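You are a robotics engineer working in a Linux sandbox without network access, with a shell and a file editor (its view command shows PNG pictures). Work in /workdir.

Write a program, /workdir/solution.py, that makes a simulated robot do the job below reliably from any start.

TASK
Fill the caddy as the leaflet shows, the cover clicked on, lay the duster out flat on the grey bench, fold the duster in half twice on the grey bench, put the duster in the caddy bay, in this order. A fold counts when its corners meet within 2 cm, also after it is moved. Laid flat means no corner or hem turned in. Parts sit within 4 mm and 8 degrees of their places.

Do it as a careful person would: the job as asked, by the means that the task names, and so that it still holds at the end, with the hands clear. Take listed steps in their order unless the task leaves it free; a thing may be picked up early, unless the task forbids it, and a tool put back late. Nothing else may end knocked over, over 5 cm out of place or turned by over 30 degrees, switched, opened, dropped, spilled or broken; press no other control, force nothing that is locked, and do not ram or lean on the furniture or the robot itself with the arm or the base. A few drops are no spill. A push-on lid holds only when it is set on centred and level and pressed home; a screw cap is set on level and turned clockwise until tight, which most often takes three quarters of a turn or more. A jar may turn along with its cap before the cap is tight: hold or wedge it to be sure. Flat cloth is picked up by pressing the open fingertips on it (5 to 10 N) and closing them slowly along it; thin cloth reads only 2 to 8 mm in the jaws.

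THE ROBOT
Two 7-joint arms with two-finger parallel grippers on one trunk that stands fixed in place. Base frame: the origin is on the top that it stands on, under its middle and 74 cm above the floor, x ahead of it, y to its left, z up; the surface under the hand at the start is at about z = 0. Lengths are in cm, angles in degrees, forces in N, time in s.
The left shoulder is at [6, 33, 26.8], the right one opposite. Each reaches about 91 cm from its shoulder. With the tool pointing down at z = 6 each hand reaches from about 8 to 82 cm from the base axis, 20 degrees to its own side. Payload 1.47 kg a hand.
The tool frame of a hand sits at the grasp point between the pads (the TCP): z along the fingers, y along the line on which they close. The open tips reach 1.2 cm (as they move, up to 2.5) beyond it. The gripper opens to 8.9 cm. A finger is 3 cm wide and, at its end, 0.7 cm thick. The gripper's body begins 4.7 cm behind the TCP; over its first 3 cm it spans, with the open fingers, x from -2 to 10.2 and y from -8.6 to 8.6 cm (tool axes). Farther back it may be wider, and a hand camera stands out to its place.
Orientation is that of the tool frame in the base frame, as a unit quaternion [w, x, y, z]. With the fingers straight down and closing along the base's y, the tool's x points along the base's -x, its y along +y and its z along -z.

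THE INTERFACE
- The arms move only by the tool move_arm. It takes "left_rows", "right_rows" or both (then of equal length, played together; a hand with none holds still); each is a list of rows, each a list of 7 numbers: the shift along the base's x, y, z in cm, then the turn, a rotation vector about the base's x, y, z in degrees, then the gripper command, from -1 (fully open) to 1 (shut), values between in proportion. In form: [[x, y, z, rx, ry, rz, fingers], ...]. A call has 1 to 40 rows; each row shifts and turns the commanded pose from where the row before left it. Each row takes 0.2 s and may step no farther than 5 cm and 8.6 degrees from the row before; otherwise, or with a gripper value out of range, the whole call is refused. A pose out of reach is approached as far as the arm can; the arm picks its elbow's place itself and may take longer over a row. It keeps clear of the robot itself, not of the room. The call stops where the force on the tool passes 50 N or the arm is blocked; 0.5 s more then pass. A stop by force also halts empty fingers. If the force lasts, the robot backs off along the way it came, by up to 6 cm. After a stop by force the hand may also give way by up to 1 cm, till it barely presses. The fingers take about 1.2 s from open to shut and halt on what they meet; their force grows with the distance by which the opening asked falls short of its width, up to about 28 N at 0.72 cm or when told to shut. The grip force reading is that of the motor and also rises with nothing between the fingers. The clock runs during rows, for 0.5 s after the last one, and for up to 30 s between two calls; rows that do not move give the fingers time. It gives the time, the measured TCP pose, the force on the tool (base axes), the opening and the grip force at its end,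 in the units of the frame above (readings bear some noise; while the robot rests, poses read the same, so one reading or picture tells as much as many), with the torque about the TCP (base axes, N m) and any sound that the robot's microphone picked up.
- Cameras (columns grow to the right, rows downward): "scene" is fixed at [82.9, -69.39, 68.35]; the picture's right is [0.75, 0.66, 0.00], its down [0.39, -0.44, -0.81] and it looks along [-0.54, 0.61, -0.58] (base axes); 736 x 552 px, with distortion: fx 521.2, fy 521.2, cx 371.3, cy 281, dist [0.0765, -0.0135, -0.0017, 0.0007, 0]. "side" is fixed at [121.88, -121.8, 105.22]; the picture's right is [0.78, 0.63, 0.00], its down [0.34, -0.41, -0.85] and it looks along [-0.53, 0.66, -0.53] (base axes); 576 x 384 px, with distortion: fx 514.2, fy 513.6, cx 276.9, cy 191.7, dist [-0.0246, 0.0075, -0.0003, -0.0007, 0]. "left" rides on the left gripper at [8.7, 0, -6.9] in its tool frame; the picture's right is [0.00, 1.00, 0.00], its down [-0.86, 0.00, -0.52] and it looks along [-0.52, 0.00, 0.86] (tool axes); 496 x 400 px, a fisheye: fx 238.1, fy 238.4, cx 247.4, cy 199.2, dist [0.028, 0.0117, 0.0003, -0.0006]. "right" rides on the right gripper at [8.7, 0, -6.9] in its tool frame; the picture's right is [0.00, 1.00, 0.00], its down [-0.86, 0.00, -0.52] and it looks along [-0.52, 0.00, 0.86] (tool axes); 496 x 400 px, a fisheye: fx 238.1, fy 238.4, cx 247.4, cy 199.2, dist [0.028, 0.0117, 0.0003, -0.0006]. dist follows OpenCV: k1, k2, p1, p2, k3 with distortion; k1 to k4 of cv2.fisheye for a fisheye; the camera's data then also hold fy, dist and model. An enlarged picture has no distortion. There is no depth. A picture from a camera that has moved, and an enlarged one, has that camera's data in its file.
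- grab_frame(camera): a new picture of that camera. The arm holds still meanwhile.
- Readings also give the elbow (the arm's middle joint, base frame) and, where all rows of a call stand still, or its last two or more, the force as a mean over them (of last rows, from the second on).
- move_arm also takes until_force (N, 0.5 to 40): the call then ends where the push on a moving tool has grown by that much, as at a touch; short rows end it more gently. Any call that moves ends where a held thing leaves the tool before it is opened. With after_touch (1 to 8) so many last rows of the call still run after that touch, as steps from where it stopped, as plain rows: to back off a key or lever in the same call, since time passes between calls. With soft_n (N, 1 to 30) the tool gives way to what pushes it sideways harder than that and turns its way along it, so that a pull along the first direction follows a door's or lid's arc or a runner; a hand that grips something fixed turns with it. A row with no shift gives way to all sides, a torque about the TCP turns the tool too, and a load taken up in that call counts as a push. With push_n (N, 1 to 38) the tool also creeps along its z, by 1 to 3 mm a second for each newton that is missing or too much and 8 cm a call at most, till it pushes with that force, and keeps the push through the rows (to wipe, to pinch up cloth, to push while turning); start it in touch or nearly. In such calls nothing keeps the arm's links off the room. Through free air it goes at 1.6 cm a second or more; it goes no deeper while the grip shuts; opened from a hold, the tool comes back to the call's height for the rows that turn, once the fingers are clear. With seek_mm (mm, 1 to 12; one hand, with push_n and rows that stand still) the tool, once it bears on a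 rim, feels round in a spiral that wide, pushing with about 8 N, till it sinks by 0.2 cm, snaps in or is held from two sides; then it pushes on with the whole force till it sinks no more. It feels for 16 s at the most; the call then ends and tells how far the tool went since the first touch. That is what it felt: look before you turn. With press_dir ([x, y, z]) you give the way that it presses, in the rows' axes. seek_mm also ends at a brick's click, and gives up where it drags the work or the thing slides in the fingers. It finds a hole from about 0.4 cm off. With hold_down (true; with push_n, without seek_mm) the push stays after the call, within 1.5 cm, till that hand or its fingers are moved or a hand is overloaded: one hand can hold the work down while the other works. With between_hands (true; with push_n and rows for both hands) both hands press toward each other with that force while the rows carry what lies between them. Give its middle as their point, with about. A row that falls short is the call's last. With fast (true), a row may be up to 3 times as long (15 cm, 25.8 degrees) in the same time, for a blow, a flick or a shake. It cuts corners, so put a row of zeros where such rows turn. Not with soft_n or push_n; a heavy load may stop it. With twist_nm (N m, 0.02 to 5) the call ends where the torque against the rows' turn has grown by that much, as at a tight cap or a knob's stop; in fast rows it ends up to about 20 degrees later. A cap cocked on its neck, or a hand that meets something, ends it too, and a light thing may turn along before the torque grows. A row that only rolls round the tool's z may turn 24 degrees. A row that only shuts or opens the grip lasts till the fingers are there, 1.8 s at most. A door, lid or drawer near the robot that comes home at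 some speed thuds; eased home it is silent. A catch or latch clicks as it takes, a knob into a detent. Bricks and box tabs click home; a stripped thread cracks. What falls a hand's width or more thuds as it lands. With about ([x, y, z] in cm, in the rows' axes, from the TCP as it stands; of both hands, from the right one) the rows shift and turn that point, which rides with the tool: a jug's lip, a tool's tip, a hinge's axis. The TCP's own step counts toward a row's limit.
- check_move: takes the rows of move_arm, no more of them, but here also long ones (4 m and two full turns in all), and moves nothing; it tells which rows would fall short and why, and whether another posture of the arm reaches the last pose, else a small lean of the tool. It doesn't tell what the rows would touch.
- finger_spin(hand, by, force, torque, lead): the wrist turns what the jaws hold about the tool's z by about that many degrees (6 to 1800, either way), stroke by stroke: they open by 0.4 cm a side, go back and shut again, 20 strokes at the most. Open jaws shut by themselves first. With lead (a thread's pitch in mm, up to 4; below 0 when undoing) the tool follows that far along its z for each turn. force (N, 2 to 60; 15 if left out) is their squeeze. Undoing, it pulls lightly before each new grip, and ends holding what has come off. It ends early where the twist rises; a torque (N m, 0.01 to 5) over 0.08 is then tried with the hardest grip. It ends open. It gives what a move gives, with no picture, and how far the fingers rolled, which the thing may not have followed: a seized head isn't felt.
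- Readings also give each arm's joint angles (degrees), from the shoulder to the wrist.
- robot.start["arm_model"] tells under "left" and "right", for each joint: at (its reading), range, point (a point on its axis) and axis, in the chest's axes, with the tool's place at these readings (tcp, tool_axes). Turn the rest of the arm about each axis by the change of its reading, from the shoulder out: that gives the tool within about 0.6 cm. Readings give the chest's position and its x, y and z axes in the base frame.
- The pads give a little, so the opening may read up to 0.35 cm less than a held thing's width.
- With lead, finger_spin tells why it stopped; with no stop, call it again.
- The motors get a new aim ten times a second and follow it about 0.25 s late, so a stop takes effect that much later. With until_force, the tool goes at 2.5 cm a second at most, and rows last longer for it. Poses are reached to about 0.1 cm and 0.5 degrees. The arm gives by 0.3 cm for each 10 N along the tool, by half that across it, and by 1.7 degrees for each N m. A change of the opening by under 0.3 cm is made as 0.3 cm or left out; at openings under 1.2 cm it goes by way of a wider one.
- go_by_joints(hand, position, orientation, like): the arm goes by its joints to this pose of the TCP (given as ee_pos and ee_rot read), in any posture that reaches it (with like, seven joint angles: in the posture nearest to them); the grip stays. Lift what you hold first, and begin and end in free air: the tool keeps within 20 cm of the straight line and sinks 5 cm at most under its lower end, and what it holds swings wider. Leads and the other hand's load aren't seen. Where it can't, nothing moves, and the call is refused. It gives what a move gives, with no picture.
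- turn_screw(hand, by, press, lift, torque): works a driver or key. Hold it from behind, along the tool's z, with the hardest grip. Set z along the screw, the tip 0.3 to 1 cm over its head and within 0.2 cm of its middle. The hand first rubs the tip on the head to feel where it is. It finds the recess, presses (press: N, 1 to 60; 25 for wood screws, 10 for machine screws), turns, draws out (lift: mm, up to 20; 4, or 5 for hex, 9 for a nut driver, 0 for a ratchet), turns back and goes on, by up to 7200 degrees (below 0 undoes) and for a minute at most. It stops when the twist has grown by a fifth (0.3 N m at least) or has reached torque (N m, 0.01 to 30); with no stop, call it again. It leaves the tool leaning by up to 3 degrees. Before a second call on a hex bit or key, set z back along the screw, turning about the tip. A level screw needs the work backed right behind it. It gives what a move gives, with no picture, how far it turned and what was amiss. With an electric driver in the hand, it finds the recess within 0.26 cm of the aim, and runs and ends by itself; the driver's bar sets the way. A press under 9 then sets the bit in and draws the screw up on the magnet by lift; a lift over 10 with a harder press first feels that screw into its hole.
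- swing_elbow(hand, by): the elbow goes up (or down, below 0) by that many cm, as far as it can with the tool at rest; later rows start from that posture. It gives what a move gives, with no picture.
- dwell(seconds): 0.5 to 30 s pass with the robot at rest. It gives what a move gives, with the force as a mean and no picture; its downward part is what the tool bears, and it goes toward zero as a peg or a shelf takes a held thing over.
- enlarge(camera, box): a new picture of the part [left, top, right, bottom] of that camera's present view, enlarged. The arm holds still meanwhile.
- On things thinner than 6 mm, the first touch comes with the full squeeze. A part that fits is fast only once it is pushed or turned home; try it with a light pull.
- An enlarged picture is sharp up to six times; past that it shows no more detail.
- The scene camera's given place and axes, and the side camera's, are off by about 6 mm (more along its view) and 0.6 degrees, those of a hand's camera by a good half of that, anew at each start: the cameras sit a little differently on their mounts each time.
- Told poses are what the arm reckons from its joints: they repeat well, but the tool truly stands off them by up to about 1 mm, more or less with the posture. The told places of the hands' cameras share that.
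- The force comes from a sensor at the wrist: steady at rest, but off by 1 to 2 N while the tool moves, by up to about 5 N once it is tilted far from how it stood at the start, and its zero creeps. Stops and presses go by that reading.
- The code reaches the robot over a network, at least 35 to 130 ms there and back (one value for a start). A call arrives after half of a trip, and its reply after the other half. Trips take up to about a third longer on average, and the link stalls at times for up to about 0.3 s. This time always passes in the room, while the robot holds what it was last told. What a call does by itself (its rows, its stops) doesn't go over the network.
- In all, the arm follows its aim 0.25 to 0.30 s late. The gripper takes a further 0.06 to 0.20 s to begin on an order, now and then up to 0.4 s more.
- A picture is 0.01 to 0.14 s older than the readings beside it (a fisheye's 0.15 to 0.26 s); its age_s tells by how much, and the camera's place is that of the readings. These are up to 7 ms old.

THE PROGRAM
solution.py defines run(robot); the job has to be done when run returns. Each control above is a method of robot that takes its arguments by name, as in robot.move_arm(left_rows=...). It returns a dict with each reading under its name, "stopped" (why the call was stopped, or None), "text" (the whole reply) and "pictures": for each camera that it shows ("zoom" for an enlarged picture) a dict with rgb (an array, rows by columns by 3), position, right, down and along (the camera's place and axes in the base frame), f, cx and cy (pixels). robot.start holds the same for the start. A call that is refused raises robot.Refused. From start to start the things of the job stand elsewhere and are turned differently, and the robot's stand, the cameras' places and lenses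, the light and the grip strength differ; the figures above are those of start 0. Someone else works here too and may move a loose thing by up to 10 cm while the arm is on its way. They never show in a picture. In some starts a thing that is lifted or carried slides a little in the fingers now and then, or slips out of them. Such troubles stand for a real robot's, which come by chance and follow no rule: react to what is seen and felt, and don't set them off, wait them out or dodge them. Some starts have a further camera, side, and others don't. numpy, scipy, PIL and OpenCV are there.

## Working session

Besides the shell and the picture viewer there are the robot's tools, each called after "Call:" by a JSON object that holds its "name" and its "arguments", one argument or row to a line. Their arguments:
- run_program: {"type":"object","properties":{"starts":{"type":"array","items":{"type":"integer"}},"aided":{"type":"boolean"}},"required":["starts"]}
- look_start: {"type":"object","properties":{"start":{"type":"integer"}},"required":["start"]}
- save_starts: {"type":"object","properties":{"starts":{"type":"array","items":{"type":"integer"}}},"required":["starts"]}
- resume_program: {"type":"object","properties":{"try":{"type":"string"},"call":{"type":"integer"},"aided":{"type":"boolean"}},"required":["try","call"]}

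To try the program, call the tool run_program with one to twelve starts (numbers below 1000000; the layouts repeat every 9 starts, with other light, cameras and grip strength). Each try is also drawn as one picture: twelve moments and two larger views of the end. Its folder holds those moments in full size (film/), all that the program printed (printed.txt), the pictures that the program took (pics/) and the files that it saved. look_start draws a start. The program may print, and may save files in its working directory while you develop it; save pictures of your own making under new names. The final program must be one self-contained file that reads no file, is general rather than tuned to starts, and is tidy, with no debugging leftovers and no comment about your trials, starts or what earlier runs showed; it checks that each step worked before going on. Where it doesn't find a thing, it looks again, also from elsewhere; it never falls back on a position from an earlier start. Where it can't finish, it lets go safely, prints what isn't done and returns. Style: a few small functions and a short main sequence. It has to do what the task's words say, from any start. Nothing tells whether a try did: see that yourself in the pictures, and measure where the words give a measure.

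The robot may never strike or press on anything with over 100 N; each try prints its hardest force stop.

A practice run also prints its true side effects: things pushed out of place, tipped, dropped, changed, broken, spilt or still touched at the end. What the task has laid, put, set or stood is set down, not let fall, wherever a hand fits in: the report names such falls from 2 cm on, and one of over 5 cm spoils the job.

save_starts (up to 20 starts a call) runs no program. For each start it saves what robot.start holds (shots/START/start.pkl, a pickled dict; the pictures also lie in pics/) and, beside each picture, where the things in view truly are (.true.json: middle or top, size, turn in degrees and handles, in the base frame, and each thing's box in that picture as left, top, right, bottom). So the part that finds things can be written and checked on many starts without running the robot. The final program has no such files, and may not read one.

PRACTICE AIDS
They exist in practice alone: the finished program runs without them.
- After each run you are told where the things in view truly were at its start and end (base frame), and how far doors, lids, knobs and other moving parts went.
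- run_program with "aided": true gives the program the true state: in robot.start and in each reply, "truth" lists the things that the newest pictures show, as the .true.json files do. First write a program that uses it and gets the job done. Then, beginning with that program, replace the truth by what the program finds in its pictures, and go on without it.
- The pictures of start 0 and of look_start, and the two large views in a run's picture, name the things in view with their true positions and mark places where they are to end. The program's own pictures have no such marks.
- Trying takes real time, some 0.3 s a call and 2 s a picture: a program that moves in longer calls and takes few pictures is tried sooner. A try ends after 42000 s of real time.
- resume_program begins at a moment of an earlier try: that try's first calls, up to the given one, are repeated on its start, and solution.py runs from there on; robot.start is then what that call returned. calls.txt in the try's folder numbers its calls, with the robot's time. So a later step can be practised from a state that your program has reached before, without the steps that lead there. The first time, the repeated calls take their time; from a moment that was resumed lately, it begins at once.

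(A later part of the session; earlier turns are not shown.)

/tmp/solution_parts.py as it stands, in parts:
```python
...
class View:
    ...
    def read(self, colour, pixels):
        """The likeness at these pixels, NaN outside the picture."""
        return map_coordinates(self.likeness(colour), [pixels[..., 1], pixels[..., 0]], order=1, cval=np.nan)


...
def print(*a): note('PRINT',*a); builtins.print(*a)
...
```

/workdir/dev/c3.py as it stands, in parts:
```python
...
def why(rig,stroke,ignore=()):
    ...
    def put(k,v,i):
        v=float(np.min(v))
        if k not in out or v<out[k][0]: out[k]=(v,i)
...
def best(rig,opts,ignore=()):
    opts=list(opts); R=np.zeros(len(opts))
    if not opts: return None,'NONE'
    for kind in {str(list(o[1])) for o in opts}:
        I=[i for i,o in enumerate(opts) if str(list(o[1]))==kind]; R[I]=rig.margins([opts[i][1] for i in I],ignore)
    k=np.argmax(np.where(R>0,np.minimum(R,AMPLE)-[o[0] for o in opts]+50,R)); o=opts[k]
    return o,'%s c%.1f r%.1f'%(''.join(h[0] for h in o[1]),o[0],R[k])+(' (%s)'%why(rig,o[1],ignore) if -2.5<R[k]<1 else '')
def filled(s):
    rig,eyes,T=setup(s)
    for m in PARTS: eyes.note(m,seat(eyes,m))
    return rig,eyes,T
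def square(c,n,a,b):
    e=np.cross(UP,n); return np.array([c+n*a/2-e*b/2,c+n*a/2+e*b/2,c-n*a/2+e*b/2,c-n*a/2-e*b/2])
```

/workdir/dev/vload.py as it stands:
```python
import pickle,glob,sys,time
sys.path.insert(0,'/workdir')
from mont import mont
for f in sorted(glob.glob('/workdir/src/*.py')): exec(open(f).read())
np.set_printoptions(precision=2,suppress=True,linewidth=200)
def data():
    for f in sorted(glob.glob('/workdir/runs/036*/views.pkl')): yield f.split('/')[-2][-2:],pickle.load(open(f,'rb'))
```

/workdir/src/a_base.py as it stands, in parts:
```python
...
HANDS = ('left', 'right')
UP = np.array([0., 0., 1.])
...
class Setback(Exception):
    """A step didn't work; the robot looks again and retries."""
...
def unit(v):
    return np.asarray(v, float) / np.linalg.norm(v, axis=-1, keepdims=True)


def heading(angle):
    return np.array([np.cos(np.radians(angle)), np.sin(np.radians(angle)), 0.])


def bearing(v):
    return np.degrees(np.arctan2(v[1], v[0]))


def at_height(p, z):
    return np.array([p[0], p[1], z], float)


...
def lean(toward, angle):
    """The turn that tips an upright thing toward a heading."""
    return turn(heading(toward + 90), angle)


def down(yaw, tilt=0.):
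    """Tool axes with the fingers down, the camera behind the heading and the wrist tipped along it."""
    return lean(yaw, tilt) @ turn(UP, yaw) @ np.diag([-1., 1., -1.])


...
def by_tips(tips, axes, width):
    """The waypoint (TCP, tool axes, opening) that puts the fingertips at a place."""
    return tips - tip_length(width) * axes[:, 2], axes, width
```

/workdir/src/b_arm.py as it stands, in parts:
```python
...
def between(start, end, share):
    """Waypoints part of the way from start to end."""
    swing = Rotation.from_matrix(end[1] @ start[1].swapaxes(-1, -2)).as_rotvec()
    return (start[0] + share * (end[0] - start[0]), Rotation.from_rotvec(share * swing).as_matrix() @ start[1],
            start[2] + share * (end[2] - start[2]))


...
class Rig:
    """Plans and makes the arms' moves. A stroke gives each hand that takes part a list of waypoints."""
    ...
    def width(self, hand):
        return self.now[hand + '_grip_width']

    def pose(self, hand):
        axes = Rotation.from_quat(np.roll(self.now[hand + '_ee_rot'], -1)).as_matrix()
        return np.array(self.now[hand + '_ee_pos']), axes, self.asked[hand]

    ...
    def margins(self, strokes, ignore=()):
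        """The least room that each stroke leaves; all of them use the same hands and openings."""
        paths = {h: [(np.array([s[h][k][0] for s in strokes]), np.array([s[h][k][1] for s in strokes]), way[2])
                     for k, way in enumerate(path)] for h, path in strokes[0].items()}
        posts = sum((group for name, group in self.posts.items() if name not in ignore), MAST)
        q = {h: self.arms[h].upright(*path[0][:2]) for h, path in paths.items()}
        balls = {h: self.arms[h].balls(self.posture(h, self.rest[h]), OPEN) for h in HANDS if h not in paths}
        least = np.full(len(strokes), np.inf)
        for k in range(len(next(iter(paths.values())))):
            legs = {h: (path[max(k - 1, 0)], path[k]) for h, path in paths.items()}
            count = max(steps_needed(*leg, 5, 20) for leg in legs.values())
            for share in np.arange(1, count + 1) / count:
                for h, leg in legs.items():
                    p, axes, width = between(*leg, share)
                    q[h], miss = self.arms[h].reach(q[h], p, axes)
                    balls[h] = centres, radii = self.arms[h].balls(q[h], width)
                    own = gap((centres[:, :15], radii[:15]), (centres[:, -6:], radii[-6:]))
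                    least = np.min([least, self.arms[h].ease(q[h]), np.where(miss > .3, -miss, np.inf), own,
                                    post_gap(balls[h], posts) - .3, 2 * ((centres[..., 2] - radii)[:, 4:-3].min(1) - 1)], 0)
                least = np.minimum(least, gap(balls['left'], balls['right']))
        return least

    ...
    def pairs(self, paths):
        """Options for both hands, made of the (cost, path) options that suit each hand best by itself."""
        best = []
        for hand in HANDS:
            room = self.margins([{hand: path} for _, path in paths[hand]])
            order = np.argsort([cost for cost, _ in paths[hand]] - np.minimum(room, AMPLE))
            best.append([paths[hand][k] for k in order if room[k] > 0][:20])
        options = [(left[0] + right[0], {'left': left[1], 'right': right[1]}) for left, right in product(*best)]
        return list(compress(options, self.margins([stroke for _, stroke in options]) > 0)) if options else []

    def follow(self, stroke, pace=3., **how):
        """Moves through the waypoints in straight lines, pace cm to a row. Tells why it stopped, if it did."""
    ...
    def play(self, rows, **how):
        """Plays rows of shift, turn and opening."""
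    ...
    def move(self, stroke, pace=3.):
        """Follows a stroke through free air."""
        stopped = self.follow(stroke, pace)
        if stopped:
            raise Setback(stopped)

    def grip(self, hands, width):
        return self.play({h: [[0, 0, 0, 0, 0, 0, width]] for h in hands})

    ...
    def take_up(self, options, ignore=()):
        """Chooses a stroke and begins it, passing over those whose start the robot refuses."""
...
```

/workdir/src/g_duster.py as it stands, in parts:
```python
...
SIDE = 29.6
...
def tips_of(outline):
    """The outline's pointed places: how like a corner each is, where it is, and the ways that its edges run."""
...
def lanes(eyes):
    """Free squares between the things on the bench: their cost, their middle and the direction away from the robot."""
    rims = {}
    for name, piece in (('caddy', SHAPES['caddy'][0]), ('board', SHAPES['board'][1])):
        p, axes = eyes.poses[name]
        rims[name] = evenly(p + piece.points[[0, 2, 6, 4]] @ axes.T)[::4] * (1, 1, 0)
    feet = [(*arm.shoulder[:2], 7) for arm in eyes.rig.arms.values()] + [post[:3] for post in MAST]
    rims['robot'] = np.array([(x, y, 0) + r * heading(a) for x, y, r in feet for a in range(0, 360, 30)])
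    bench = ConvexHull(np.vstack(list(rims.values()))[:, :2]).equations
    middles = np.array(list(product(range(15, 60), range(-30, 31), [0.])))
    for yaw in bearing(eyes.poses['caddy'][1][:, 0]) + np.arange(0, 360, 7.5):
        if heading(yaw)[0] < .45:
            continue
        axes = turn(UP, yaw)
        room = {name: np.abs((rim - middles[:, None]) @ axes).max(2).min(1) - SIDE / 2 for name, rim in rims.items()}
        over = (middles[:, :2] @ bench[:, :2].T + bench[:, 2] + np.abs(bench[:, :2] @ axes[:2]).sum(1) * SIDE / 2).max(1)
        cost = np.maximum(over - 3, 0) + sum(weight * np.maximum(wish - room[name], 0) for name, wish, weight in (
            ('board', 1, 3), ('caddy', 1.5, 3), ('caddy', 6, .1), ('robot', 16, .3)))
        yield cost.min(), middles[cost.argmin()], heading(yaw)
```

```bash
cd /workdir; ls -t dev | tr '\n' ' '; grep -l "6\.2" dev/e*.py; cat dev/e19.py 2>/dev/null | head -60; grep -n "def hang" -A25 dev/*.py | head -70
```

```text
ev2.py ev.py s1.py cspy.py cv.py c3.py pl.py e21.py e20.py spy.py p6.py s5.py s3.py vload.py p5.py p4.py plib.py p3.py p2.py p1.py e19.py e18.py e17.py e16.py e15.py e14.py lib0.py e13.py e12.py vis0.py e11.py e10.py e9.py kin.py e8.py e7.py e6.py e5.py e4.py e3.py e2.py e1.py import io,contextlib
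def run(robot):
    r=Rig(robot); r.log=lambda *a,**k:None
    def st(tag):
        r.now=robot.dwell(seconds=.5)
        with contextlib.redirect_stdout(io.StringIO()): c=r.cloth()
        print(tag,r.now['left_grip_width'],r.now['right_grip_width'],'left',(c[0]-c[3]).round(1),'right',(c[1]-c[2]).round(1),c[:,0],c[:,2]);return c
    r.pic('scene',[330,220,500,340]); st('start')
    pinch3(r,{'left':((23.2+DL,17.7),Z(90),0),'right':((23.2+DR,-11.4),Z(-90),0)},{'left':(0,0),'right':(0,0)},w=W,push=9); st('pinch')
    n=np.array([1.,0]); Y={'left':17.2,'right':-11.0}; R0={'left':Z(90),'right':Z(-90)}
    def pose(h,back,z,roll):
        R=lean(n,roll)*R0[h]; return (np.r_[45-back,Y[h],z]-R.apply([0,0,2.45]),R)
    r.move(**{h:pose(h,22,16.5,0) for h in Y},step=2); st('hang')
    r.move(**{h:[pose(h,*w) for w in ((21,15.5,0),(12,11.5,10),(4,3.5,25),(2,1.2,25))] for h in Y},step=1.5); st('laid')
    r.move(**{h:pose(h,-1,1.0,25) for h in Y},step=1); st('dragged')
    r.zoom((44,-11,1),16); r.zoom((37,-11,1),35)
    r.move(**{h:(None,None,cmd(2.6)) for h in Y},n=2)
    r.move(**{h:pose(h,-4,8,25) for h in Y},step=1.5); st('free')
    r.zoom((44,-11,1),16)
dev/lib0.py:156:def hanglay(r,hs,end,n,roll=30,top=19,run=20,zend=1.0,wopen=3):
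dev/lib0.py-157-    # end: hand -> tip xy at the end; n: direction of travel
dev/lib0.py-158-    R0={h:r.R(h) for h in hs}
dev/lib0.py-159-    def pose(h,back,z,u):
dev/lib0.py-160-        R=lean(n,roll*u)*R0[h]; return (np.r_[end[h]-n*back,z]-R.apply([0,0,2.45]),R)
dev/lib0.py-161-    mid=np.mean([r.p(h) for h in hs],0); em=np.mean([end[h] for h in hs],0)
dev/lib0.py-162-    r.move(**{h:[(r.p(h)+[0,0,4],),pose(h,run,top-2.5,0)] for h in hs},step=2,tag='hang')
dev/lib0.py-163-    r.zoom((*(em-n*run),9),70);r.cloth()
dev/lib0.py-164-    r.move(**{h:[pose(h,run-2,11.5,0),pose(h,3,zend+2,1),pose(h,0,zend,1)] for h in hs},step=1.5,tag='lay')
dev/lib0.py-165-    r.zoom((*(em-n*7),2),70);r.cloth()
dev/lib0.py-166-    r.move(**{h:(None,None,cmd(wopen)) for h in hs},n=1)
dev/lib0.py-167-    r.move(**{h:[(r.p(h)+[*(n*3),6],),(r.p(h)+[*(n*3),15],R0[h])] for h in hs},step=2)
dev/lib0.py-168-    r.zoom((*(em-n*7),1),70);c=r.cloth();rep(c); return c
dev/lib0.py-169-def gojoint(r,h,p,R):
dev/lib0.py-170-    a=Arm(r.r.start['arm_model'][h],np.array([0,0,26.8]))
dev/lib0.py-171-    q,m=a.upright(np.array([p],float),R.as_matrix()[None])
dev/lib0.py-172-    r.now=r.r.go_by_joints(hand=h,position=[float(x) for x in p],orientation=[float(x) for x in np.roll(R.as_quat(),1)],like=[float(x) for x in q[0]])
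dev/lib0.py-173-    print('  gj',h,q[0].round(),m.round(2),r.now[h+'_joint angles'],round(r.now['t']))
dev/lib0.py:174:def hanglay(r,hs,end,n,roll=30,path=((24,15.5),(12,11.5),(3,3.5),(0,1)),wopen=3,cam='scene'):
dev/lib0.py-175-    # end: hand -> tip xy at the end; n: direction of travel
dev/lib0.py-176-    R0={h:r.R(h) for h in hs}
dev/lib0.py-177-    def pose(h,back,z):
dev/lib0.py-178-        R=lean(n,roll*np.clip(1-back/path[0][0],0,1))*R0[h]; return (np.r_[end[h]-n*back,z]-R.apply([0,0,2.45]),R)
dev/lib0.py-179-    em=np.mean([end[h] for h in hs],0)
dev/lib0.py-180-    r.move(**{h:[(r.p(h)+[0,0,4],),pose(h,path[0][0],path[0][1]+1)] for h in hs},step=2,tag='hang')
dev/lib0.py-181-    r.zoom((*(em-n*path[0][0]),9),70,cam);r.cloth()
dev/lib0.py-182-    r.move(**{h:[pose(h,*w) for w in path] for h in hs},step=1.5,tag='lay')
dev/lib0.py-183-    r.zoom((*(em-n*7),2),70,cam);r.cloth()
dev/lib0.py-184-    r.move(**{h:(None,None,cmd(wopen)) for h in hs},n=1)
dev/lib0.py-185-    r.move(**{h:[(r.p(h)+[*(n*3),6],),(r.p(h)+[*(n*3),15],R0[h])] for h in hs},step=2)
dev/lib0.py-186-    r.zoom((*(em-n*7),1),70,cam);c=r.cloth();rep(c); return c
dev/lib0.py-187-def tipx(w): return 1.2+np.sqrt(5.5**2-(w/2-.9)**2)-4.2
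dev/lib0.py-188-def lowpose(xy,z,R,w):
dev/lib0.py-189-    # pose with the lower fingertip's outer corner at xy,z
dev/lib0.py-190-    s=-np.sign(R.as_matrix()[2,1]); return (np.r_[xy,z]-R.apply([0,s*(w/2+.7),tipx(w)]),R,cmd(w))
dev/lib0.py:191:def hanglay(r,hs,end,n,roll=50,path=((22,15.5,.3),(11,11.5,1),(3,3.8,1),(0,1.3,1)),wopen=2.6,cam='scene',R0=None,lift=4):
dev/lib0.py-192-    R0=R0 or {h:r.R(h) for h in hs}
dev/lib0.py-193-    def pose(h,back,z,u):
dev/lib0.py-194-        R=lean(n,roll*u)*R0[h]; return (np.r_[end[h]-n*back,z]-R.apply([0,0,2.45]),R)
dev/lib0.py-195-    em=np.mean([end[h] for h in hs],0)
dev/lib0.py-196-    r.move(**{h:[(r.p(h)+[0,0,lift],),pose(h,path[0][0],path[0][1]+1,path[0][2])] for h in hs},step=2,turn=5,tag='hang')
dev/lib0.py-197-    r.zoom((*(em-n*path[0][0]),9),60,cam);r.cloth()
dev/lib0.py-198-    r.move(**{h:[pose(h,*w) for w in path] for h in hs},step=1.5,turn=5,tag='lay')
dev/lib0.py-199-    r.zoom((*(em-n*7),2),50,cam);r.cloth()
dev/lib0.py-200-    up=np.r_[-n*np.cos(np.radians(roll)),np.sin(np.radians(roll))]
dev/lib0.py-201-    r.move(**{h:(r.p(h)+up*(wopen-.6)/2,None,cmd(wopen)) for h in hs},n=3)
dev/lib0.py-202-    r.move(**{h:[(r.p(h)+[*(n*3.5),.5],),(r.p(h)+[*(n*5),8],)] for h in hs},step=1.5)
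dev/lib0.py-203-    r.zoom((*(em-n*7),1),50,cam);c=r.cloth();rep(c); return c
dev/lib0.py-204-def rel(c):
dev/lib0.py-205-    m=c.mean(0); h=max(np.linalg.norm(a[:2]-b[:2]) for a in c for b in c); d=max(np.linalg.norm(a-b) for a in c for b in c)
dev/lib0.py-206-    print('   rel',(c-[*m[:2],0]).round(1).tolist(),'maxh %.1f max3 %.1f'%(h,d))
dev/lib0.py-207-def widepinch(r,h,m,R,w=8.8,push=10,h0=2):
dev/lib0.py-208-    r.move(**{h:[((*m,12),R,cmd(w)),((*m,tipx(w)+h0),)]})
dev/lib0.py-209-    jaws(r,[h],[w]*6+list(np.linspace(w,1.5,15)[1:])+[0,0,0],w,{h:(0,0)},push,'pinch')
```

```bash
cd /workdir && for s in 54 62; do grep -E "SEE|DID|push_n|BOX" runs/048_start$s/log.txt | tail -14 | cut -c1-200; echo; done; grep -h "other arm" -B4 runs/048_start56/log.txt runs/048_start65/log.txt | cut -c1-190 | head -30
```

```text
[1096 #476] SEE open 0.99 top 1.2 [[23.5,-15.1,0.3],[52.9,-14.5,0.3],[52.5,15.0,1.2],[23.0,13.6,0.3]] d [28.7 29.4 29.5 29.5 41.  41.8]
[1096 #476] BOX [[52.6,-14.6],[52.4,15.2],[23.1,14.1],[23.1,-15.3]] stray 0.5
[1114 #484]   move_arm {'push_n': 10, 'press_dir': [0, 0, -1]} l [26.7  11.17  2.82] F[-1.7  0.9  9.9] w0.45 r [ 26.73 -12.13   2.8 ] F[-2.   0.5  9.7] w0.59 
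[1129 #491] DID fold
[1160 #505] SEE open 0.51 top 2.2 [[53.7,-14.6,1.1],[52.9,-14.5,0.3],[52.4,15.2,0.5],[53.9,14.7,1.4]] d [ 0.8  1.6 29.2 29.3 29.7 29.8]
[1160 #505] BOX [[53.2,-14.5],[53.2,15.2],[39.0,15.1],[39.1,-15.0]] stray 0.4
[1177 #513]   move_arm {'push_n': 10, 'press_dir': [0, 0, -1]} l [ 46.31 -10.47   3.22] F[-0.7 -2.6  9.8] w1.08 
[1192 #520] DID fold
[1213 #531] SEE open 0.27 top 4.5 [[53.1,16.1,1.2],[52.7,14.7,2.4],[52.6,15.0,0.3],[54.1,14.6,0.8]] d [0.3 1.2 1.4 1.5 1.6 1.8]
[1213 #531] BOX [[53.0,1.3],[54.1,16.1],[39.2,16.0],[38.5,1.3]] stray 1.3
[1225 #536]   move_arm {'push_n': 10, 'press_dir': [0, 0, -1]} l [47.13  8.03  3.86] F[-2.5  1.  10.3] w1.78 
[1251 #546] DID shelve
[1262 #553] SEE open 0.25 top 4.4 [[43.8,47.1,1.8],[43.5,45.3,3.1],[44.1,45.6,1.0],[45.0,45.5,1.5]] d [0.7 0.9 1.5 1.5 1.8 2. ]
[1262 #553] BOX [[43.3,32.4],[44.6,46.6],[30.2,45.0],[30.2,32.8]] stray 0.9

[1337 #557] SEE open 1.00 top 0.8 [[50.0,24.7,0.3],[49.9,-4.2,0.3],[20.3,-4.0,0.3],[20.4,25.3,0.3]] d [28.9 29.3 29.6 29.6 41.3 41.7]
[1337 #557] BOX [[49.6,-4.6],[49.9,24.9],[20.4,25.5],[20.1,-4.1]] stray 0.5
[1360 #566]   move_arm {'push_n': 10, 'press_dir': [0, 0, -1]} l [23.96 21.37  3.18] F[-0.8 -0.6  7.9] w0.28 r [23.69 -0.92  2.84] F[-2.2 -0.8 10. ] w0.45 
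[1375 #573] DID fold
[1409 #589] SEE open 0.52 top 1.7 [[49.8,25.0,0.3],[49.9,-4.3,0.3],[50.3,-4.6,1.5],[49.9,25.0,0.9]] d [ 0.1  0.5 29.3 29.3 29.6 29.6]
[1409 #589] BOX [[50.3,-4.8],[50.5,25.1],[36.4,25.2],[36.1,-4.6]] stray 0.6
[1418 #594]   move_arm {'push_n': 10, 'press_dir': [0, 0, -1]} l [43.67 20.54  3.05] F[-1.4  1.5  9.9] w0.87 
[1432 #601] DID fold
[1445 #608] SEE open 0.27 top 3.3 [[49.3,-4.6,2.4],[49.9,-4.3,0.3],[50.4,-4.6,1.1],[49.7,-6.1,1.5]] d [0.6 0.7 1.1 1.6 1.7 1.8]
[1445 #608] BOX [[50.4,-6.4],[50.6,9.0],[35.6,9.2],[35.6,-5.2]] stray 0.8
[1453 #613]   move_arm {'push_n': 10, 'press_dir': [0, 0, -1]} l [43.77  1.7   3.77] F[-3.1 -0.5 10.4] w2.04 
[1481 #623] DID shelve
[1493 #630] SEE open 0.24 top 4.9 [[42.4,41.6,3.0],[43.2,41.7,0.9],[43.1,41.1,1.6],[43.6,40.3,2.3]] d [0.6 0.8 0.9 0.9 1.5 1.8]
[1493 #630] BOX [[42.9,40.3],[44.4,55.6],[30.7,56.2],[30.6,41.9]] stray 0.7

[676 #300]   move_arm {'until_force': 3} l [ 31.26 -10.59   2.95] F[ 0.6 -0.3  1.4] w3.95 r [14.78  9.35  3.01] F[-0.5 -0.6  1.9] w4.03 stopped in row 10 (right hand): the force on the tool 
[679 #301]   move_arm {'push_n': 10, 'press_dir': [0, 0, -1]} l [32.8  -9.71  2.89] F[-0.1  1.3  9.9] w0.49 r [15.74  8.05  3.01] F[-0.2  0.1 10. ] w0.38 
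[690 #305]   move_arm {'until_force': 2} l [29.93 26.62 34.77] F[-5.9 -7.8  0. ] w0.49 r [14.39 11.68 36.04] F[5.6 7.6 0.1] w0.38 stopped in row 2 (left hand): the force on the tool changed 
[702 #311]   move_arm {} l [46.36 10.18  8.62] F[ 2.3 -0.4  3.9] w3.18 r [30.81 -4.25  8.83] F[0.1 0.3 0.7] w3.18 stopped in row 4 (right hand): the force on the tool passed 
[703 #311] PRINT Setback (folding and stowing the duster): stopped in row 4 (right hand): the force on the tool passed its limit at 54 N (the readings are from after the stop) (hand on the o
--
[927 #389]   move_arm {'until_force': 3} l [29.95 -5.27  2.99] F[0.2 0.  2.6] w3.99 r [11.04 11.08  2.89] F[-0.2  0.   1.3] w3.95 
[930 #390]   move_arm {'push_n': 10, 'press_dir': [0, 0, -1]} l [31.26 -4.33  2.95] F[-0.6 -1.5  9.8] w0.38 r [12.33 10.23  2.83] F[ 0.7 -0.9 10.7] w0.53 
[940 #394]   move_arm {'until_force': 2} l [35.67 22.16 34.78] F[-5.7 -6.1  0.4] w0.38 r [18.01  9.43 35.85] F[6.2 5.7 0.3] w0.49 stopped in row 2 (right hand): the force on the tool changed
[952 #400]   move_arm {} l [49.03  4.2   7.33] F[ 2.1 -1.7  5.1] w3.18 r [31.38 -7.99  7.43] F[-0.7  0.7  0.4] w3.15 stopped in row 3 (left hand): the force on the tool passed i
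[953 #400] PRINT Setback (folding and stowing the duster): stopped in row 3 (left hand): the force on the tool passed its limit at 55 N (the readings are from after the stop) (hand on the ot
--
[1418 #570]   move_arm {'until_force': 3} l [29.17 -4.88  2.94] F[ 0.  -0.1  2. ] w3.39 r [11.38 13.73  3.03] F[ 0.8 -1.4  2.3] w3.39 
[1421 #571]   move_arm {'push_n': 10, 'press_dir': [0, 0, -1]} l [30.29 -4.24  2.79] F[-1.2 -1.6  9.6] w0.53 r [12.24 12.88  2.97] F[-0.7  0.8  9.3] w0.38 
[1431 #575]   move_arm {'until_force': 2} l [36.56 21.58 34.86] F[-6.3 -4.7 -0.1] w0.38 r [17.38 11.08 35.9 ] F[6.7 3.9 0.6] w0.35 stopped in row 2 (left hand): the force on the tool changed
[1443 #581]   move_arm {} l [47.46  1.94  7.62] F[ 1.7 -2.2  4.8] w3.18 r [28.31 -7.89  7.65] F[-0.6  0.6  0.5] w3.25 stopped in row 4 (right hand): the force on the tool passed 
[1444 #581] PRINT Setback (folding and stowing the duster): stopped in row 4 (right hand): the force on the tool passed its limit at 55 N (the readings are from after the stop) (hand on the 
--
[1504 #604]   move_arm {'until_force': 3} l [30.76 -7.13  2.96] F[ 0.3 -0.3  0.6] w3.99 r [15.34 12.75  3.03] F[ 0.4 -0.7  1.7] w3.95 stopped in row 10 (right hand): the force on the tool ch
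[1508 #605]   move_arm {'push_n': 10, 'press_dir': [0, 0, -1]} l [32.22 -6.42  2.83] F[-1.7 -1.1  9.4] w0.45 r [16.27 11.48  3.03] F[-0.2 -0.2 11.2] w0.45 
[1517 #609]   move_arm {'until_force': 2} l [35.57 21.94 34.8 ] F[-7.2 -7.6 -0.1] w0.49 r [18.32  9.38 36.06] F[7.7 6.9 0.4] w0.38 stopped in row 2 (left hand): the force on the tool changed
[1529 #615]   move_arm {} l [49.06  5.    8.15] F[4.  0.6 4.9] w3.15 r [31.8  -7.65  8.18] F[ 0.2 -2.6  0.5] w3.15 stopped in row 3 (right hand): the force on the tool passed 
[1530 #615] PRINT Setback (folding and stowing the duster): stopped in row 3 (right hand): the force on the tool passed its limit at 55 N (the readings are from after the stop) (hand on the 
--
[1434 #594]   move_arm {'until_force': 3} l [30.35 -6.47  2.89] F[ 0.2 -0.8  1.6] w3.97 r [13.34 13.17  3.04] F[-0.4 -1.5  2.2] w3.99 
[1436 #595]   move_arm {'push_n': 10, 'press_dir': [0, 0, -1]} l [31.82 -5.49  2.93] F[-1.4 -0.3  9.6] w0.44 r [14.44 12.02  3.06] F[-0.6 -1.4 10.2] w0.44 
[1447 #599]   move_arm {'until_force': 2} l [35.68 24.9  34.82] F[-8.1 -8.2 -0.4] w0.48 r [19.3  11.73 35.69] F[ 7.9  7.  -0.1] w0.4 stopped in row 2 (left hand): the force on the tool chang
[1458 #605]   move_arm {} l [49.71  6.86 12.63] F[ 0.6 -0.9  2.4] w3.19 r [32.19 -6.16 13.01] F[-1.  -2.1 -1.1] w3.15 stopped in row 7 (right hand): the force on the tool passed 
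[1460 #605] PRINT Setback (folding and stowing the duster): stopped in row 7 (right hand): the force on the tool passed its limit at 52 N (the readings are from after the stop) (hand on the 
```

```bash
cd /workdir && cp src/h_fold.py dev/h_fold_v1.py.txt
cat > src/h_fold.py <<'EOF'


# ---------------------------------------------------------------- handling the duster

PINCH = 4.5
BITE = .3
HELD = PINCH + BITE - .3
LAYER = .45
LOW = 1.
DRAG = 23.8
SHEAR = .8
SHORT = 4.6
HOLDS = list(product((1, -1), (0, -12, 12, -24, 24)))
MILD = [hold for hold in HOLDS if abs(hold[1]) < 20]


def across(outward, side, tilt):
    """Tool axes that close along a direction, with the camera on one side or the other."""
    return down(bearing(outward) + 90 * side, tilt)


def ways_along(origin, ahead, axes, steps):
    """Waypoints for the fingertips, each given as distance ahead, height, forward lean of the wrist and opening."""
    return [by_tips(origin + far * ahead + z * UP, lean(bearing(ahead), roll) @ axes, width) for far, z, roll, width in steps]


def pinch_ways(hem, outward, hold, width=PINCH, bite=BITE):
    """Four waypoints: down onto the cloth with the outer finger just inside a hem, and up again shut."""
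    return ways_along(hem - bite * outward, -outward, across(outward, *hold),
                      [(9, 18, 0, width), (width / 2, 5, 0, width), (width / 2, .5, 0, width), (width - .3, 3.5, 0, 0)])


def set_down_ways(hem, outward, axes, z):
    """Five waypoints that put a pinched hem down at a place and undo the pinch."""
    return ways_along(hem - HELD * outward, outward, axes,
                      [(-1, z + 1.5, 0, 0), (0, z, 0, 0), (2.3, z, 0, 5), (2.3, 6, 0, 5), (0, 15, 0, 5)])


def trail_ways(hem, ahead, axes, roll):
    """Four waypoints that trail the hanging duster ahead, its lower hem coming to lie at a place."""
    return ways_along(hem, ahead, axes, [(3, 33, roll, 0), (-2, 27, roll, 0), (4, 23.3, roll, 0), (20, 6.5, roll / 2, 0)])


def pinch(rig, stroke, layers):
    """Presses the fingertips on the cloth and closes them along it, the inner finger staying put."""
    rig.move({h: path[1:2] for h, path in stroke.items()})
    rig.follow({h: path[2:3] for h, path in stroke.items()}, .5, until_force=3)
    opening = next(iter(stroke.values()))[0][2]
    widths = np.r_[[opening] * 6, np.arange(opening, 1.2, -.45), [.5] * 4]
    shifts = -np.diff(np.r_[opening, widths]) / 2
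    inward = {h: unit(at_height(path[0][0] - path[1][0], 0)) for h, path in stroke.items()}
    rig.play({h: [[*way * shift, 0, 0, 0, width * (width > 1)] for shift, width in zip(shifts, widths)]
              for h, way in inward.items()}, push_n=10, press_dir=[0, 0, -1])
    if any(not LAYER * (layers - .5) < rig.width(h) < 3 for h in stroke):
        rig.grip(stroke, opening)
        raise Setback('the pinch missed the cloth')


def draw(rig, stroke, first, last, pace=1.5, **how):
    """Takes the pinched cloth through some of a stroke's waypoints."""
    for ways in list(zip(*stroke.values()))[first:last]:
        for _ in range(3):
            stopped = rig.follow({h: [way] for h, way in zip(stroke, ways)}, pace, **how)
            if min(map(rig.width, stroke)) < LAYER / 2:
                raise Setback('the duster slipped out')
            if 'left the tool' not in str(stopped):
                break
        if stopped and not how:
            raise Setback(stopped)


def lay(rig, stroke, first):
    """Takes the cloth through the rest of a stroke, whose last three waypoints let go of it."""
    draw(rig, stroke, first, -3)
    rig.follow({h: path[-3:-2] for h, path in stroke.items()}, .4)
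    rig.move({h: path[-2:] for h, path in stroke.items()}, 2)


def spread_paths(corner, inward, along, hem, ahead, asides):
    """The (cost, path) options for a hand that takes a corner, with the trailing at each of two distances aside."""
    for hold, later, roll in product(HOLDS, MILD, (15, 40)):
        axes = across(ahead, *later)
        path = pinch_ways(corner + 1.5 * along, -inward, hold)
        path += ways_along(corner + 1.5 * along, inward, path[0][1], [(7, 13, 0, 0)])
        for aside in asides:
            path += trail_ways(hem + aside, ahead, axes, roll) + set_down_ways(hem + aside + SIDE * ahead, ahead, axes, LOW)
        twist = Rotation.from_matrix(axes @ path[0][1].T).magnitude()
        if hold[0] == later[0] and twist < 2.6:
            yield twist + (abs(hold[1]) + abs(later[1]) + roll / 4) / 40, path


def spreads(rig, squares, tips):
    """The strokes that could lay the duster out by the two ends of a hem, on the best of the squares that will do."""
    (_, first, (onward, first_in)), (_, second, (second_in, back)) = tips
    corners = (first, first_in, onward), (second, second_in, back)
    narrow = np.linalg.norm(np.subtract(*(corner + HELD * inward + 1.5 * along for corner, inward, along in corners))) / 2
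    options = []
    for (cost, place, away), sign in product(squares, (1, -1)):
        ahead, left = sign * away, np.cross(UP, away)
        if len(options) < 500 and unit(np.cross(second - first, UP)) @ ahead > -.4:
            paths = {hand: list(spread_paths(*corner, place - SIDE / 2 * ahead, ahead,
                                             np.outer([np.clip(narrow - .5, 7, 12), 14], side * left)))
                     for hand, side, corner in zip(HANDS, (1, -1), corners[::-sign])}
            options += [(cost + extra, stroke, place) for extra, stroke in rig.pairs(paths)]
    return options


def spread(rig, eyes, options):
    """Lifts the duster with both hands, pulls it taut between them and lays it out."""
    _, stroke, place = rig.take_up(options)
    pinch(rig, stroke, 1)
    eyes.duster = place
    draw(rig, stroke, 3, 6, 2.5)
    draw(rig, stroke, 14, 15, .4, until_force=2)
    narrow, wide = (np.linalg.norm(stroke['left'][k][0] - stroke['right'][k][0]) for k in (5, 14))
    share = max(np.linalg.norm(rig.pose('left')[0] - rig.pose('right')[0]) - .6 - narrow, 0) / (wide - narrow)
    lay(rig, {h: [between(*ways, share) for ways in zip(path[5:14], path[14:])] for h, path in stroke.items()}, 1)


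def first_fold_paths(corner, inward, along, hem, ahead, shear):
    """The (cost, path) options for a hand that lifts the duster by a corner, trails it out upside down and doubles it back."""
    for (side, tilt), later, roll in product(HOLDS, MILD, (15, 40)):
        axes = across(-ahead, *later)
        path = pinch_ways(corner + 1.5 * along, -inward, (side, tilt))
        path += ways_along(corner + 1.5 * along, inward, path[0][1], [(7, 13, 0, 0)]) + trail_ways(hem, ahead, axes, roll)
        path += ways_along(hem, ahead, axes, [(DRAG, 4, 15, 0), (20.8, 6.8, 0, 0), (14.3, 9, 0, 0)])
        path += ways_along(hem + shear, ahead, axes, [(8, 6.5, 0, 0)]) + set_down_ways(hem + shear, -ahead, axes, LOW + LAYER)
        if side == later[0]:
            yield (abs(tilt) + abs(later[1]) + roll / 4) / 40, path


def first_folds(rig, squares, corners):
    """The strokes that could fold the flat duster, each with the ways to its free hems and along which they are sheared."""
    options = []
    for (cost, place, away), sign in product(squares, (1, -1)):
        ahead, left = sign * away, np.cross(UP, away)
        near = np.roll(corners, -np.argmin((corners + np.roll(corners, -1, 0)) @ ahead), 0)
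        ends = [(near[k], unit(near[3 - k] - near[k]), unit(near[1 - k] - near[k])) for k in (0, 1)][::sign]
        if len(options) < 300:
            paths = {hand: list(first_fold_paths(*end, place - SIDE / 2 * ahead + side * (SIDE / 2 - 1.7) * left, ahead, SHEAR * left))
                     for hand, side, end in zip(HANDS, (1, -1), ends)}
            options += [(cost + extra + .3 * sign, stroke, -ahead, left) for extra, stroke in rig.pairs(paths)]
    return options


def second_folds(corners):
    """The strokes that could fold a strip's third side onto its first, where the pinched hem flips flat as it is let go."""
    start, end = corners[2:].mean(0), corners[:2].mean(0)
    ahead = unit(end - start)
    for hand, (side, tilt), later in product(HANDS, HOLDS, (0, -12, 12)):
        axes = across(-ahead, side, tilt + later)
        path = pinch_ways(start, -ahead, (side, tilt), bite=.5)
        path += ways_along(start, ahead, axes, [(8.6, 7, 12, 0), (15.6, 9.5, 28, 0)])
        path += ways_along(end - SHORT * ahead, ahead, axes,
                           [(-3.3, 7, 35, 0), (0, 3, 35, 0), (-.9, 3.7, 35, 3.2), (2, 7.5, 35, 3.2), (2, 15, 15, 3.2)])
        yield abs(tilt) / 25 + abs(later) / 8, {hand: path}


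def handle(rig, options, layers, ignore=()):
    """Makes one of the strokes on offer, from the pinch to the letting go. Gives the rest of that option."""
    _, stroke, *rest = rig.take_up(options, ignore)
    pinch(rig, stroke, layers)
    lay(rig, stroke, 3)
    return rest


def shelvings(eyes, corners):
    """The strokes that could take the folded duster by its first side and trail it into the bay."""
    outward = np.cross(unit(corners[1] - corners[0]), UP)
    depth = (corners[0] - corners[3]) @ outward
    p, axes = eyes.poses['caddy']
    for hand, hold, quarter in product(HANDS, MILD, range(0, 360, 90)):
        ahead = axes @ heading(quarter)
        path = pinch_ways(corners[:2].mean(0), outward, hold, 6.5, 2)
        path += ways_along(corners[:2].mean(0), -outward, path[0][1], [(14, 11, 0, 0), (14, 26, 0, 0)])
        path += ways_along(p + axes @ (4, 0, .6) + (depth / 2 - 5) * ahead, ahead, across(ahead, *hold),
                           [(-11, 26, 0, 0), (-11, 12, 0, 0), (-7, 8.5, 0, 0), (-3, 4.5, 0, 0), (0, 1.8, 0, 0),
                            (0, 1.9, 0, 5.5), (0, 7, 0, 5.5), (-3, 15, 0, 5.5)])
        yield abs(hold[1]) / 12, {hand: path}


def hem_ends(rig, outline):
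    """Pairs of the outline's pointed places, counter-clockwise, those likeliest to be the two ends of a hem first."""
    tips, rated = list(tips_of(outline)), []
    for i, j in permutations(range(len(tips)), 2):
        (one, here, _), (other, there, _) = tips[i], tips[j]
        length = np.linalg.norm(there - here)
        straight = np.linalg.norm(np.linspace(here, there, 20)[:, None] - outline, axis=2).min(1).max() < 2
        passed = sum(max(0, 1 + tip[0] / 1.5) for tip in (tips * 2)[i + 1:j + len(tips) * (j < i)])
        if 14 < length < SIDE + 2:
            rated.append((one + other - 3 * passed + 2 * (straight and length > SIDE - 3)
                          + rig.chance.random() * rig.whim / 4, (tips[i], tips[j])))
    return [pair for _, pair in sorted(rated, key=lambda entry: -entry[0])]


def open_out(rig, eyes, outline):
    squares = lanes(eyes)
    for tips in hem_ends(rig, outline):
        options = spreads(rig, squares, tips)
        if options:
            return spread(rig, eyes, options)
    raise Setback('no corners of the duster are in reach')
EOF
python3 - <<'EOF'
p='/workdir/src/g_duster.py'; s=open(p).read()
s=s.replace('''    """Free squares between the things on the bench: their cost, their middle and the direction away from the robot."""
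    rims = {}''','''    """The best free squares between the things on the bench: cost, middle and direction away from the robot."""
    rims, found = {}, []''')
s=s.replace('''        yield cost.min(), middles[cost.argmin()], heading(yaw)''','''        found.append((cost.min(), middles[cost.argmin()], heading(yaw)))
    return sorted(found, key=lambda lane: lane[0])[:6]''')
open(p,'w').write(s)
EOF
cat > /tmp/c8.py <<'EOF'
exec(open('/workdir/dev/c3.py').read())
for s,run in ((0,54),(1,55),(2,56),(3,57),(5,50),(8,62)):
    rig,eyes,T=filled(s); sq=lanes(eyes)
    E=pickle.load(open(f'/workdir/runs/048_start{run}/events.pkl','rb')); e=E[0]; C=np.array(e['truth']['own_corners'])*(1,1,0)
    print('layout',s,'lanes',[(round(c,1),p[:2].tolist(),round(bearing(a))) for c,p,a in sq[:3]])
    for tips in hem_ends(rig,e['outline'])[:3]:
        t0=time.time(); o=spreads(rig,sq,tips); b=best(rig,o)
        print('  pair',[int(np.linalg.norm(C-t[1],axis=1).argmin()) for t in tips],len(o),b[1],b[0] and 'ahead %.0f'%bearing(b[0][1]['left'][13-4][0]-b[0][1]['left'][6][0]),'%.0fs'%(time.time()-t0))
        if o: break
    c,p,a=sq[0]; K=square(p,a,SIDE,SIDE)
    for k in range(4):
        Q=np.roll(K,-k,0); tips=[(0,Q[0],(unit(Q[1]-Q[0]),unit(Q[3]-Q[0]))),(0,Q[1],(unit(Q[2]-Q[1]),unit(Q[0]-Q[1])))]
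        o=spreads(rig,sq[:2],tips); print('  flat side',k,len(o),best(rig,o)[1])
    o=first_folds(rig,sq[:1],K)
    for sg in (1,-1): print('  fold1 hems',sg,best(rig,[x for x in o if x[2]@a*sg>0])[1])
EOF
python3 /tmp/c8.py
```

```text
layout 0 lanes [(np.float64(1.2), [36.0, 0.0], 0), (np.float64(1.6), [35.0, -2.0], 7), (np.float64(1.9), [35.0, 0.0], -8)]
  pair [3, 2] 0 NONE None 7s
  pair [2, 1] 10 lr c5.3 r0.5 (arms 0.5@5 rbeh 0.5@15 lbeh 2.5@15) ahead -0 14s
  flat side 0 753 lr c1.7 r4.2
  flat side 1 178 lr c5.1 r1.9
  flat side 2 230 lr c2.5 r2.4
  flat side 3 158 lr c5.1 r1.9
  fold1 hems 1 lr c1.0 r0.5 (lj4 0.5@9 rj4 0.5@9 lwr 2.7@9)
  fold1 hems -1 lr c3.2 r2.3
layout 1 lanes [(np.float64(2.0), [35.0, 3.0], 0), (np.float64(2.4), [33.0, 2.0], 7), (np.float64(3.4), [34.0, 4.0], -8)]
  pair [2, 1] 6 lr c7.3 r0.9 (arms 0.9@9 lbeh 2.2@15 rbeh 2.3@15) ahead -8 9s
  flat side 0 746 lr c2.5 r3.0
  flat side 1 68 lr c6.2 r1.9
  flat side 2 242 lr c2.8 r0.7 (lbeh 0.7@22 rbeh 0.9@22 lj4 1.9@20)
  flat side 3 131 lr c6.2 r2.6
  fold1 hems 1 lr c2.2 r1.5
  fold1 hems -1 lr c2.8 r0.1 (lbeh 0.1@5 lj4 0.1@2 rbeh 0.4@6)
layout 2 lanes [(np.float64(2.8), [31.0, 9.0], -60), (np.float64(2.8), [31.0, 9.0], 30), (np.float64(2.8), [32.0, 9.0], 37)]
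  pair [2, 1] 0 NONE None 7sTraceback (most recent call last):
  File "/tmp/c8.py", line 7, in <module>
    t0=time.time(); o=spreads(rig,sq,tips); b=best(rig,o)
                      ~~~~~~~^^^^^^^^^^^^^
  File "<string>", line 104, in spreads
  File "<string>", line 171, in pairs
  File "<string>", line 128, in margins
IndexError: list index out of range
```

```bash
cd /workdir && python3 - <<'EOF'
p='/workdir/src/b_arm.py'; s=open(p).read()
s=s.replace('''        """The least room that each stroke leaves; all of them use the same hands and openings."""
''','''        """The least room that each stroke leaves; all of them use the same hands and openings."""
        if not strokes:
            return np.zeros(0)
''')
s=s.replace('''        return list(compress(options, self.margins([stroke for _, stroke in options]) > 0)) if options else []''','''        return list(compress(options, self.margins([stroke for _, stroke in options]) > 0))''')
open(p,'w').write(s)
EOF
sed -i 's/\[(round(c,1),/[(round(float(c),1),/' /tmp/c8.py; python3 /tmp/c8.py | tail -n +18
```

```text
layout 2 lanes [(2.8, [31.0, 9.0], -60), (2.8, [31.0, 9.0], 30), (2.8, [32.0, 9.0], 37)]
  pair [2, 1] 0 NONE None 9s
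  pair [3, 2] 8 lr c5.1 r0.0 (lcove 0.0@9 arms 0.3@0 lbott 0.3@19) ahead 120 8s
  flat side 0 239 lr c3.1 r2.6
  flat side 1 67 lr c7.6 r1.8
  flat side 2 323 lr c3.0 r1.3
  flat side 3 0 NONE
  fold1 hems 1 NONE
  fold1 hems -1 lr c3.6 r1.7
layout 3 lanes [(3.0, [35.0, 7.0], -45), (3.0, [29.0, 13.0], 45), (4.5, [32.0, 10.0], 37)]
  pair [3, 2] 0 NONE None 6s
  pair [2, 1] 0 NONE None 6s
  pair [0, 2] 0 NONE None 5s
  flat side 0 202 lr c3.2 r1.6
  flat side 1 61 lr c6.8 r0.7 (lj7 0.7@0 arms 0.8@5 lbeh 1.1@6)
  flat side 2 324 lr c3.2 r1.8
  flat side 3 0 NONE
  fold1 hems 1 lr c3.5 r1.2
  fold1 hems -1 lr c3.9 r2.3
layout 5 lanes [(1.2, [36.0, 0.0], 0), (1.7, [35.0, -1.0], 7), (1.7, [34.0, -2.0], -8)]
  pair [2, 1] 10 lr c5.3 r0.4 (arms 0.4@5 rbeh 0.5@15 lbeh 2.5@15) ahead -0 14s
  flat side 0 755 lr c1.7 r4.2
  flat side 1 184 lr c5.1 r1.9
  flat side 2 202 lr c2.5 r2.4
  flat side 3 153 lr c5.1 r1.9
  fold1 hems 1 lr c1.0 r0.5 (rj4 0.5@9 lj4 0.5@9 lwr 2.7@9)
  fold1 hems -1 lr c3.2 r2.4
layout 8 lanes [(2.5, [34.0, 10.0], -8), (2.6, [35.0, 10.0], 0), (3.2, [33.0, 11.0], 7)]
  pair [2, 1] 0 NONE None 8s
  pair [3, 2] 0 NONE None 3s
  pair [3, 1] 0 NONE None 3s
  flat side 0 765 lr c2.8 r2.2
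  flat side 1 17 lr c7.2 r1.6
  flat side 2 0 NONE
  flat side 3 241 lr c6.0 r2.0
  fold1 hems 1 NONE
  fold1 hems -1 NONE
```

```bash
cd /workdir && cat > /tmp/c9.py <<'EOF'
exec(open('/workdir/dev/c3.py').read())
def pairs(self,paths):
    out=[];B=[]
    for h in HANDS:
        if not paths[h]: print('    none'); return []
        room=self.margins([{h:p} for _,p in paths[h]]); k=room.argmax(); o=np.argsort(-room)[:20]
        out.append('%s %d (%s)'%(h[0],(room>0).sum(),why(self,{h:paths[h][k][1]}) if room[k]<1.5 else '')); B.append([paths[h][k][1] for k in o if room[k]>0])
    S=[{'left':a,'right':b} for a,b in product(*B)]
    if S: m=self.margins(S); out.append('PAIR '+why(self,S[m.argmax()]))
    print('    ',*out); return []
Rig.pairs=pairs
for s,run in ((0,54),(3,57),(8,62)):
    rig,eyes,T=filled(s); sq=lanes(eyes)
    E=pickle.load(open(f'/workdir/runs/048_start{run}/events.pkl','rb')); e=E[0]; C=np.array(e['truth']['own_corners'])*(1,1,0)
    print('layout',s)
    for tips in hem_ends(rig,e['outline'])[:2]:
        print('  pair',[int(np.linalg.norm(C-t[1],axis=1).argmin()) for t in tips],[[round(bearing(w)) for w in t[2]] for t in tips]); spreads(rig,sq[:1],tips)
    c,p,a=sq[0]; K=square(p,a,SIDE,SIDE); print('  fold1'); first_folds(rig,sq[:1],K)
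print(rig.arms['left'].range.tolist())
EOF
python3 /tmp/c9.py
```

```text
layout 0
  pair [3, 2] [[-112, -66], [9, 109]]
     l 21 () r 12 () PAIR arms -2.1@4 lbeh 0.0@22 rwr 0.6@2
  pair [2, 1] [[9, 109], [86, 173]]
     l 40 () r 12 () PAIR arms -0.6@10 rbeh 1.1@15 lbeh 4.1@15
     l 8 () r 15 () PAIR arms -5.6@10 lbeh 0.5@0 lmast 1.4@2
  fold1
     l 14 () r 18 () PAIR lbeh 2.3@17 rbeh 3.1@17 lj4 3.4@15
     l 36 () r 36 () PAIR rbeh 1.8@5 rj7 2.2@8 lj4 3.2@9
layout 3
  pair [3, 2] [[-161, -112], [-54, 63]]
     l 12 () r 30 () PAIR arms -0.2@13 lcove 0.0@18 lbott 0.4@18
  pair [2, 1] [[-54, 63], [39, 125]]
     l 17 () r 12 () PAIR arms -0.9@0 lblac 1.4@17 leras 2.4@20
     l 5 () r 26 () PAIR arms -2.1@10 lcove 0.7@18 lbeh 0.9@14
  fold1
     l 54 () r 8 () PAIR lcove 2.3@13 arms 2.4@11 lblac 2.5@11
     l 18 (lblac 1.2@12 lj7 2.3@8 lcove 2.6@10) r 6 () PAIR lblac 1.2@12 lj7 2.3@8 lcove 2.6@10
layout 8
  pair [2, 1] [[1, 108], [87, 172]]
     l 24 () r 5 (arms 1.3@0 rbeh 2.7@15 rboar 5.8@17) PAIR arms -1.3@0 lbeh 2.2@15 rbeh 2.7@15
     l 0 (lbeh -2.9@22 lj4 -0.8@20 lown 3.6@20) r 25 ()
  pair [3, 2] [[-116, -67], [1, 108]]
     l 0 (lbeh -2.6@22 lj4 -1.0@20 lcove 1.7@19) r 20 ()
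  fold1
     l 0 (lbeh -2.6@17 lj4 -1.0@15 lcove 1.9@14) r 20 ()
     l 0 (lj4 -1.8@9 lbeh -0.7@9 lcove 4.6@9) r 10 ()
[[-175.0, 175.0], [-116.0, 118.0], [-175.0, 175.0], [-3.0, 181.0], [-175.0, 175.0], [-95.0, 178.0], [-175.0, 175.0]]
```

```bash
cd /workdir && python3 - <<'EOF'
p='/workdir/src/h_fold.py'; s=open(p).read()
s=s.replace('''    for hold, later, roll in product(HOLDS, MILD, (15, 40)):
        axes = across(ahead, *later)''','''    for hold, later, roll in product(HOLDS, HOLDS, (15, 40)):
        axes = across(ahead, *later)''')
s=s.replace('''        if hold[0] == later[0] and twist < 2.6:
            yield twist + (abs(hold[1]) + abs(later[1]) + roll / 4) / 40, path''','''        if twist < 2.6:
            yield twist + 2 * (hold[0] != later[0]) + (abs(hold[1]) + abs(later[1]) + roll / 4) / 40, path''')
s=s.replace("for (side, tilt), later, roll in product(HOLDS, MILD, (15, 40)):","for (side, tilt), later, roll in product(HOLDS, HOLDS, (15, 40)):")
open(p,'w').write(s)
EOF
python3 /tmp/c8.py
```

```text
layout 0 lanes [(1.2, [36.0, 0.0], 0), (1.6, [35.0, -2.0], 7), (1.9, [35.0, 0.0], -8)]
  pair [3, 2] 0 NONE None 17s
  pair [2, 1] 16 lr c5.3 r0.5 (arms 0.5@5 rbeh 0.5@15 lbeh 2.5@15) ahead -0 39s
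  flat side 0 648 lr c1.7 r4.2
  flat side 1 227 lr c5.1 r1.9
  flat side 2 268 lr c2.5 r2.4
  flat side 3 142 lr c5.1 r1.9
  fold1 hems 1 NONE
  fold1 hems -1 lr c3.2 r2.3
layout 1 lanes [(2.0, [35.0, 3.0], 0), (2.4, [33.0, 2.0], 7), (3.4, [34.0, 4.0], -8)]
  pair [2, 1] 1 lr c7.4 r0.9 (arms 0.9@9 rmast 1.5@2 rbeh 1.8@15) ahead -8 29s
  flat side 0 562 lr c2.5 r3.0
  flat side 1 192 lr c6.2 r1.9
  flat side 2 211 lr c2.8 r0.7 (lbeh 0.7@22 rbeh 0.9@22 lj4 1.9@20)
  flat side 3 125 lr c6.1 r2.4
  fold1 hems 1 lr c2.2 r1.5
  fold1 hems -1 lr c3.5 r1.6
layout 2 lanes [(2.8, [31.0, 9.0], -60), (2.8, [31.0, 9.0], 30), (2.8, [32.0, 9.0], 37)]
  pair [2, 1] 1 lr c5.5 r0.5 (arms 0.5@9 lbeh 1.9@22 lmast 2.7@11) ahead -150 18s
  flat side 0 414 lr c3.1 r2.6
  flat side 1 150 lr c4.2 r0.7 (lbott 0.7@11 lbeh 0.8@0 lcove 1.1@11)
  flat side 2 203 lr c3.0 r1.3
  flat side 3 40 lr c4.2 r1.8
  fold1 hems 1 lr c3.7 r1.2
  fold1 hems -1 lr c3.6 r1.7
layout 3 lanes [(3.0, [35.0, 7.0], -45), (3.0, [29.0, 13.0], 45), (4.5, [32.0, 10.0], 37)]
  pair [3, 2] 0 NONE None 13s
  pair [2, 1] 0 NONE None 14s
  pair [0, 2] 0 NONE None 9s
  flat side 0 230 lr c3.2 r1.6
  flat side 1 50 lr c6.8 r0.7 (lj7 0.7@0 arms 0.8@5 lbeh 1.1@6)
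  flat side 2 229 lr c3.2 r1.8
  flat side 3 44 lr c8.6 r1.3
  fold1 hems 1 lr c3.5 r1.2
  fold1 hems -1 lr c3.9 r2.3
layout 5 lanes [(1.2, [36.0, 0.0], 0), (1.7, [35.0, -1.0], 7), (1.7, [34.0, -2.0], -8)]
  pair [2, 1] 16 lr c5.3 r0.4 (arms 0.4@5 rbeh 0.5@15 lbeh 2.5@15) ahead -0 31s
  flat side 0 626 lr c1.7 r4.2
  flat side 1 221 lr c5.1 r1.9
  flat side 2 268 lr c2.5 r2.4
  flat side 3 145 lr c5.1 r1.9
  fold1 hems 1 lr c2.4 r1.8
  fold1 hems -1 lr c3.2 r2.4
layout 8 lanes [(2.5, [34.0, 10.0], -8), (2.6, [35.0, 10.0], 0), (3.2, [33.0, 11.0], 7)]
  pair [2, 1] 0 NONE None 20s
  pair [3, 2] 0 NONE None 6s
  pair [3, 1] 0 NONE None 8s
  flat side 0 692 lr c2.8 r2.2
  flat side 1 56 lr c7.2 r1.6
  flat side 2 11 lr c4.2 r0.2 (lbeh 0.2@22 lj4 1.1@2 arms 1.9@9)
  flat side 3 188 lr c6.0 r2.0
  fold1 hems 1 NONE
  fold1 hems -1 NONE
```

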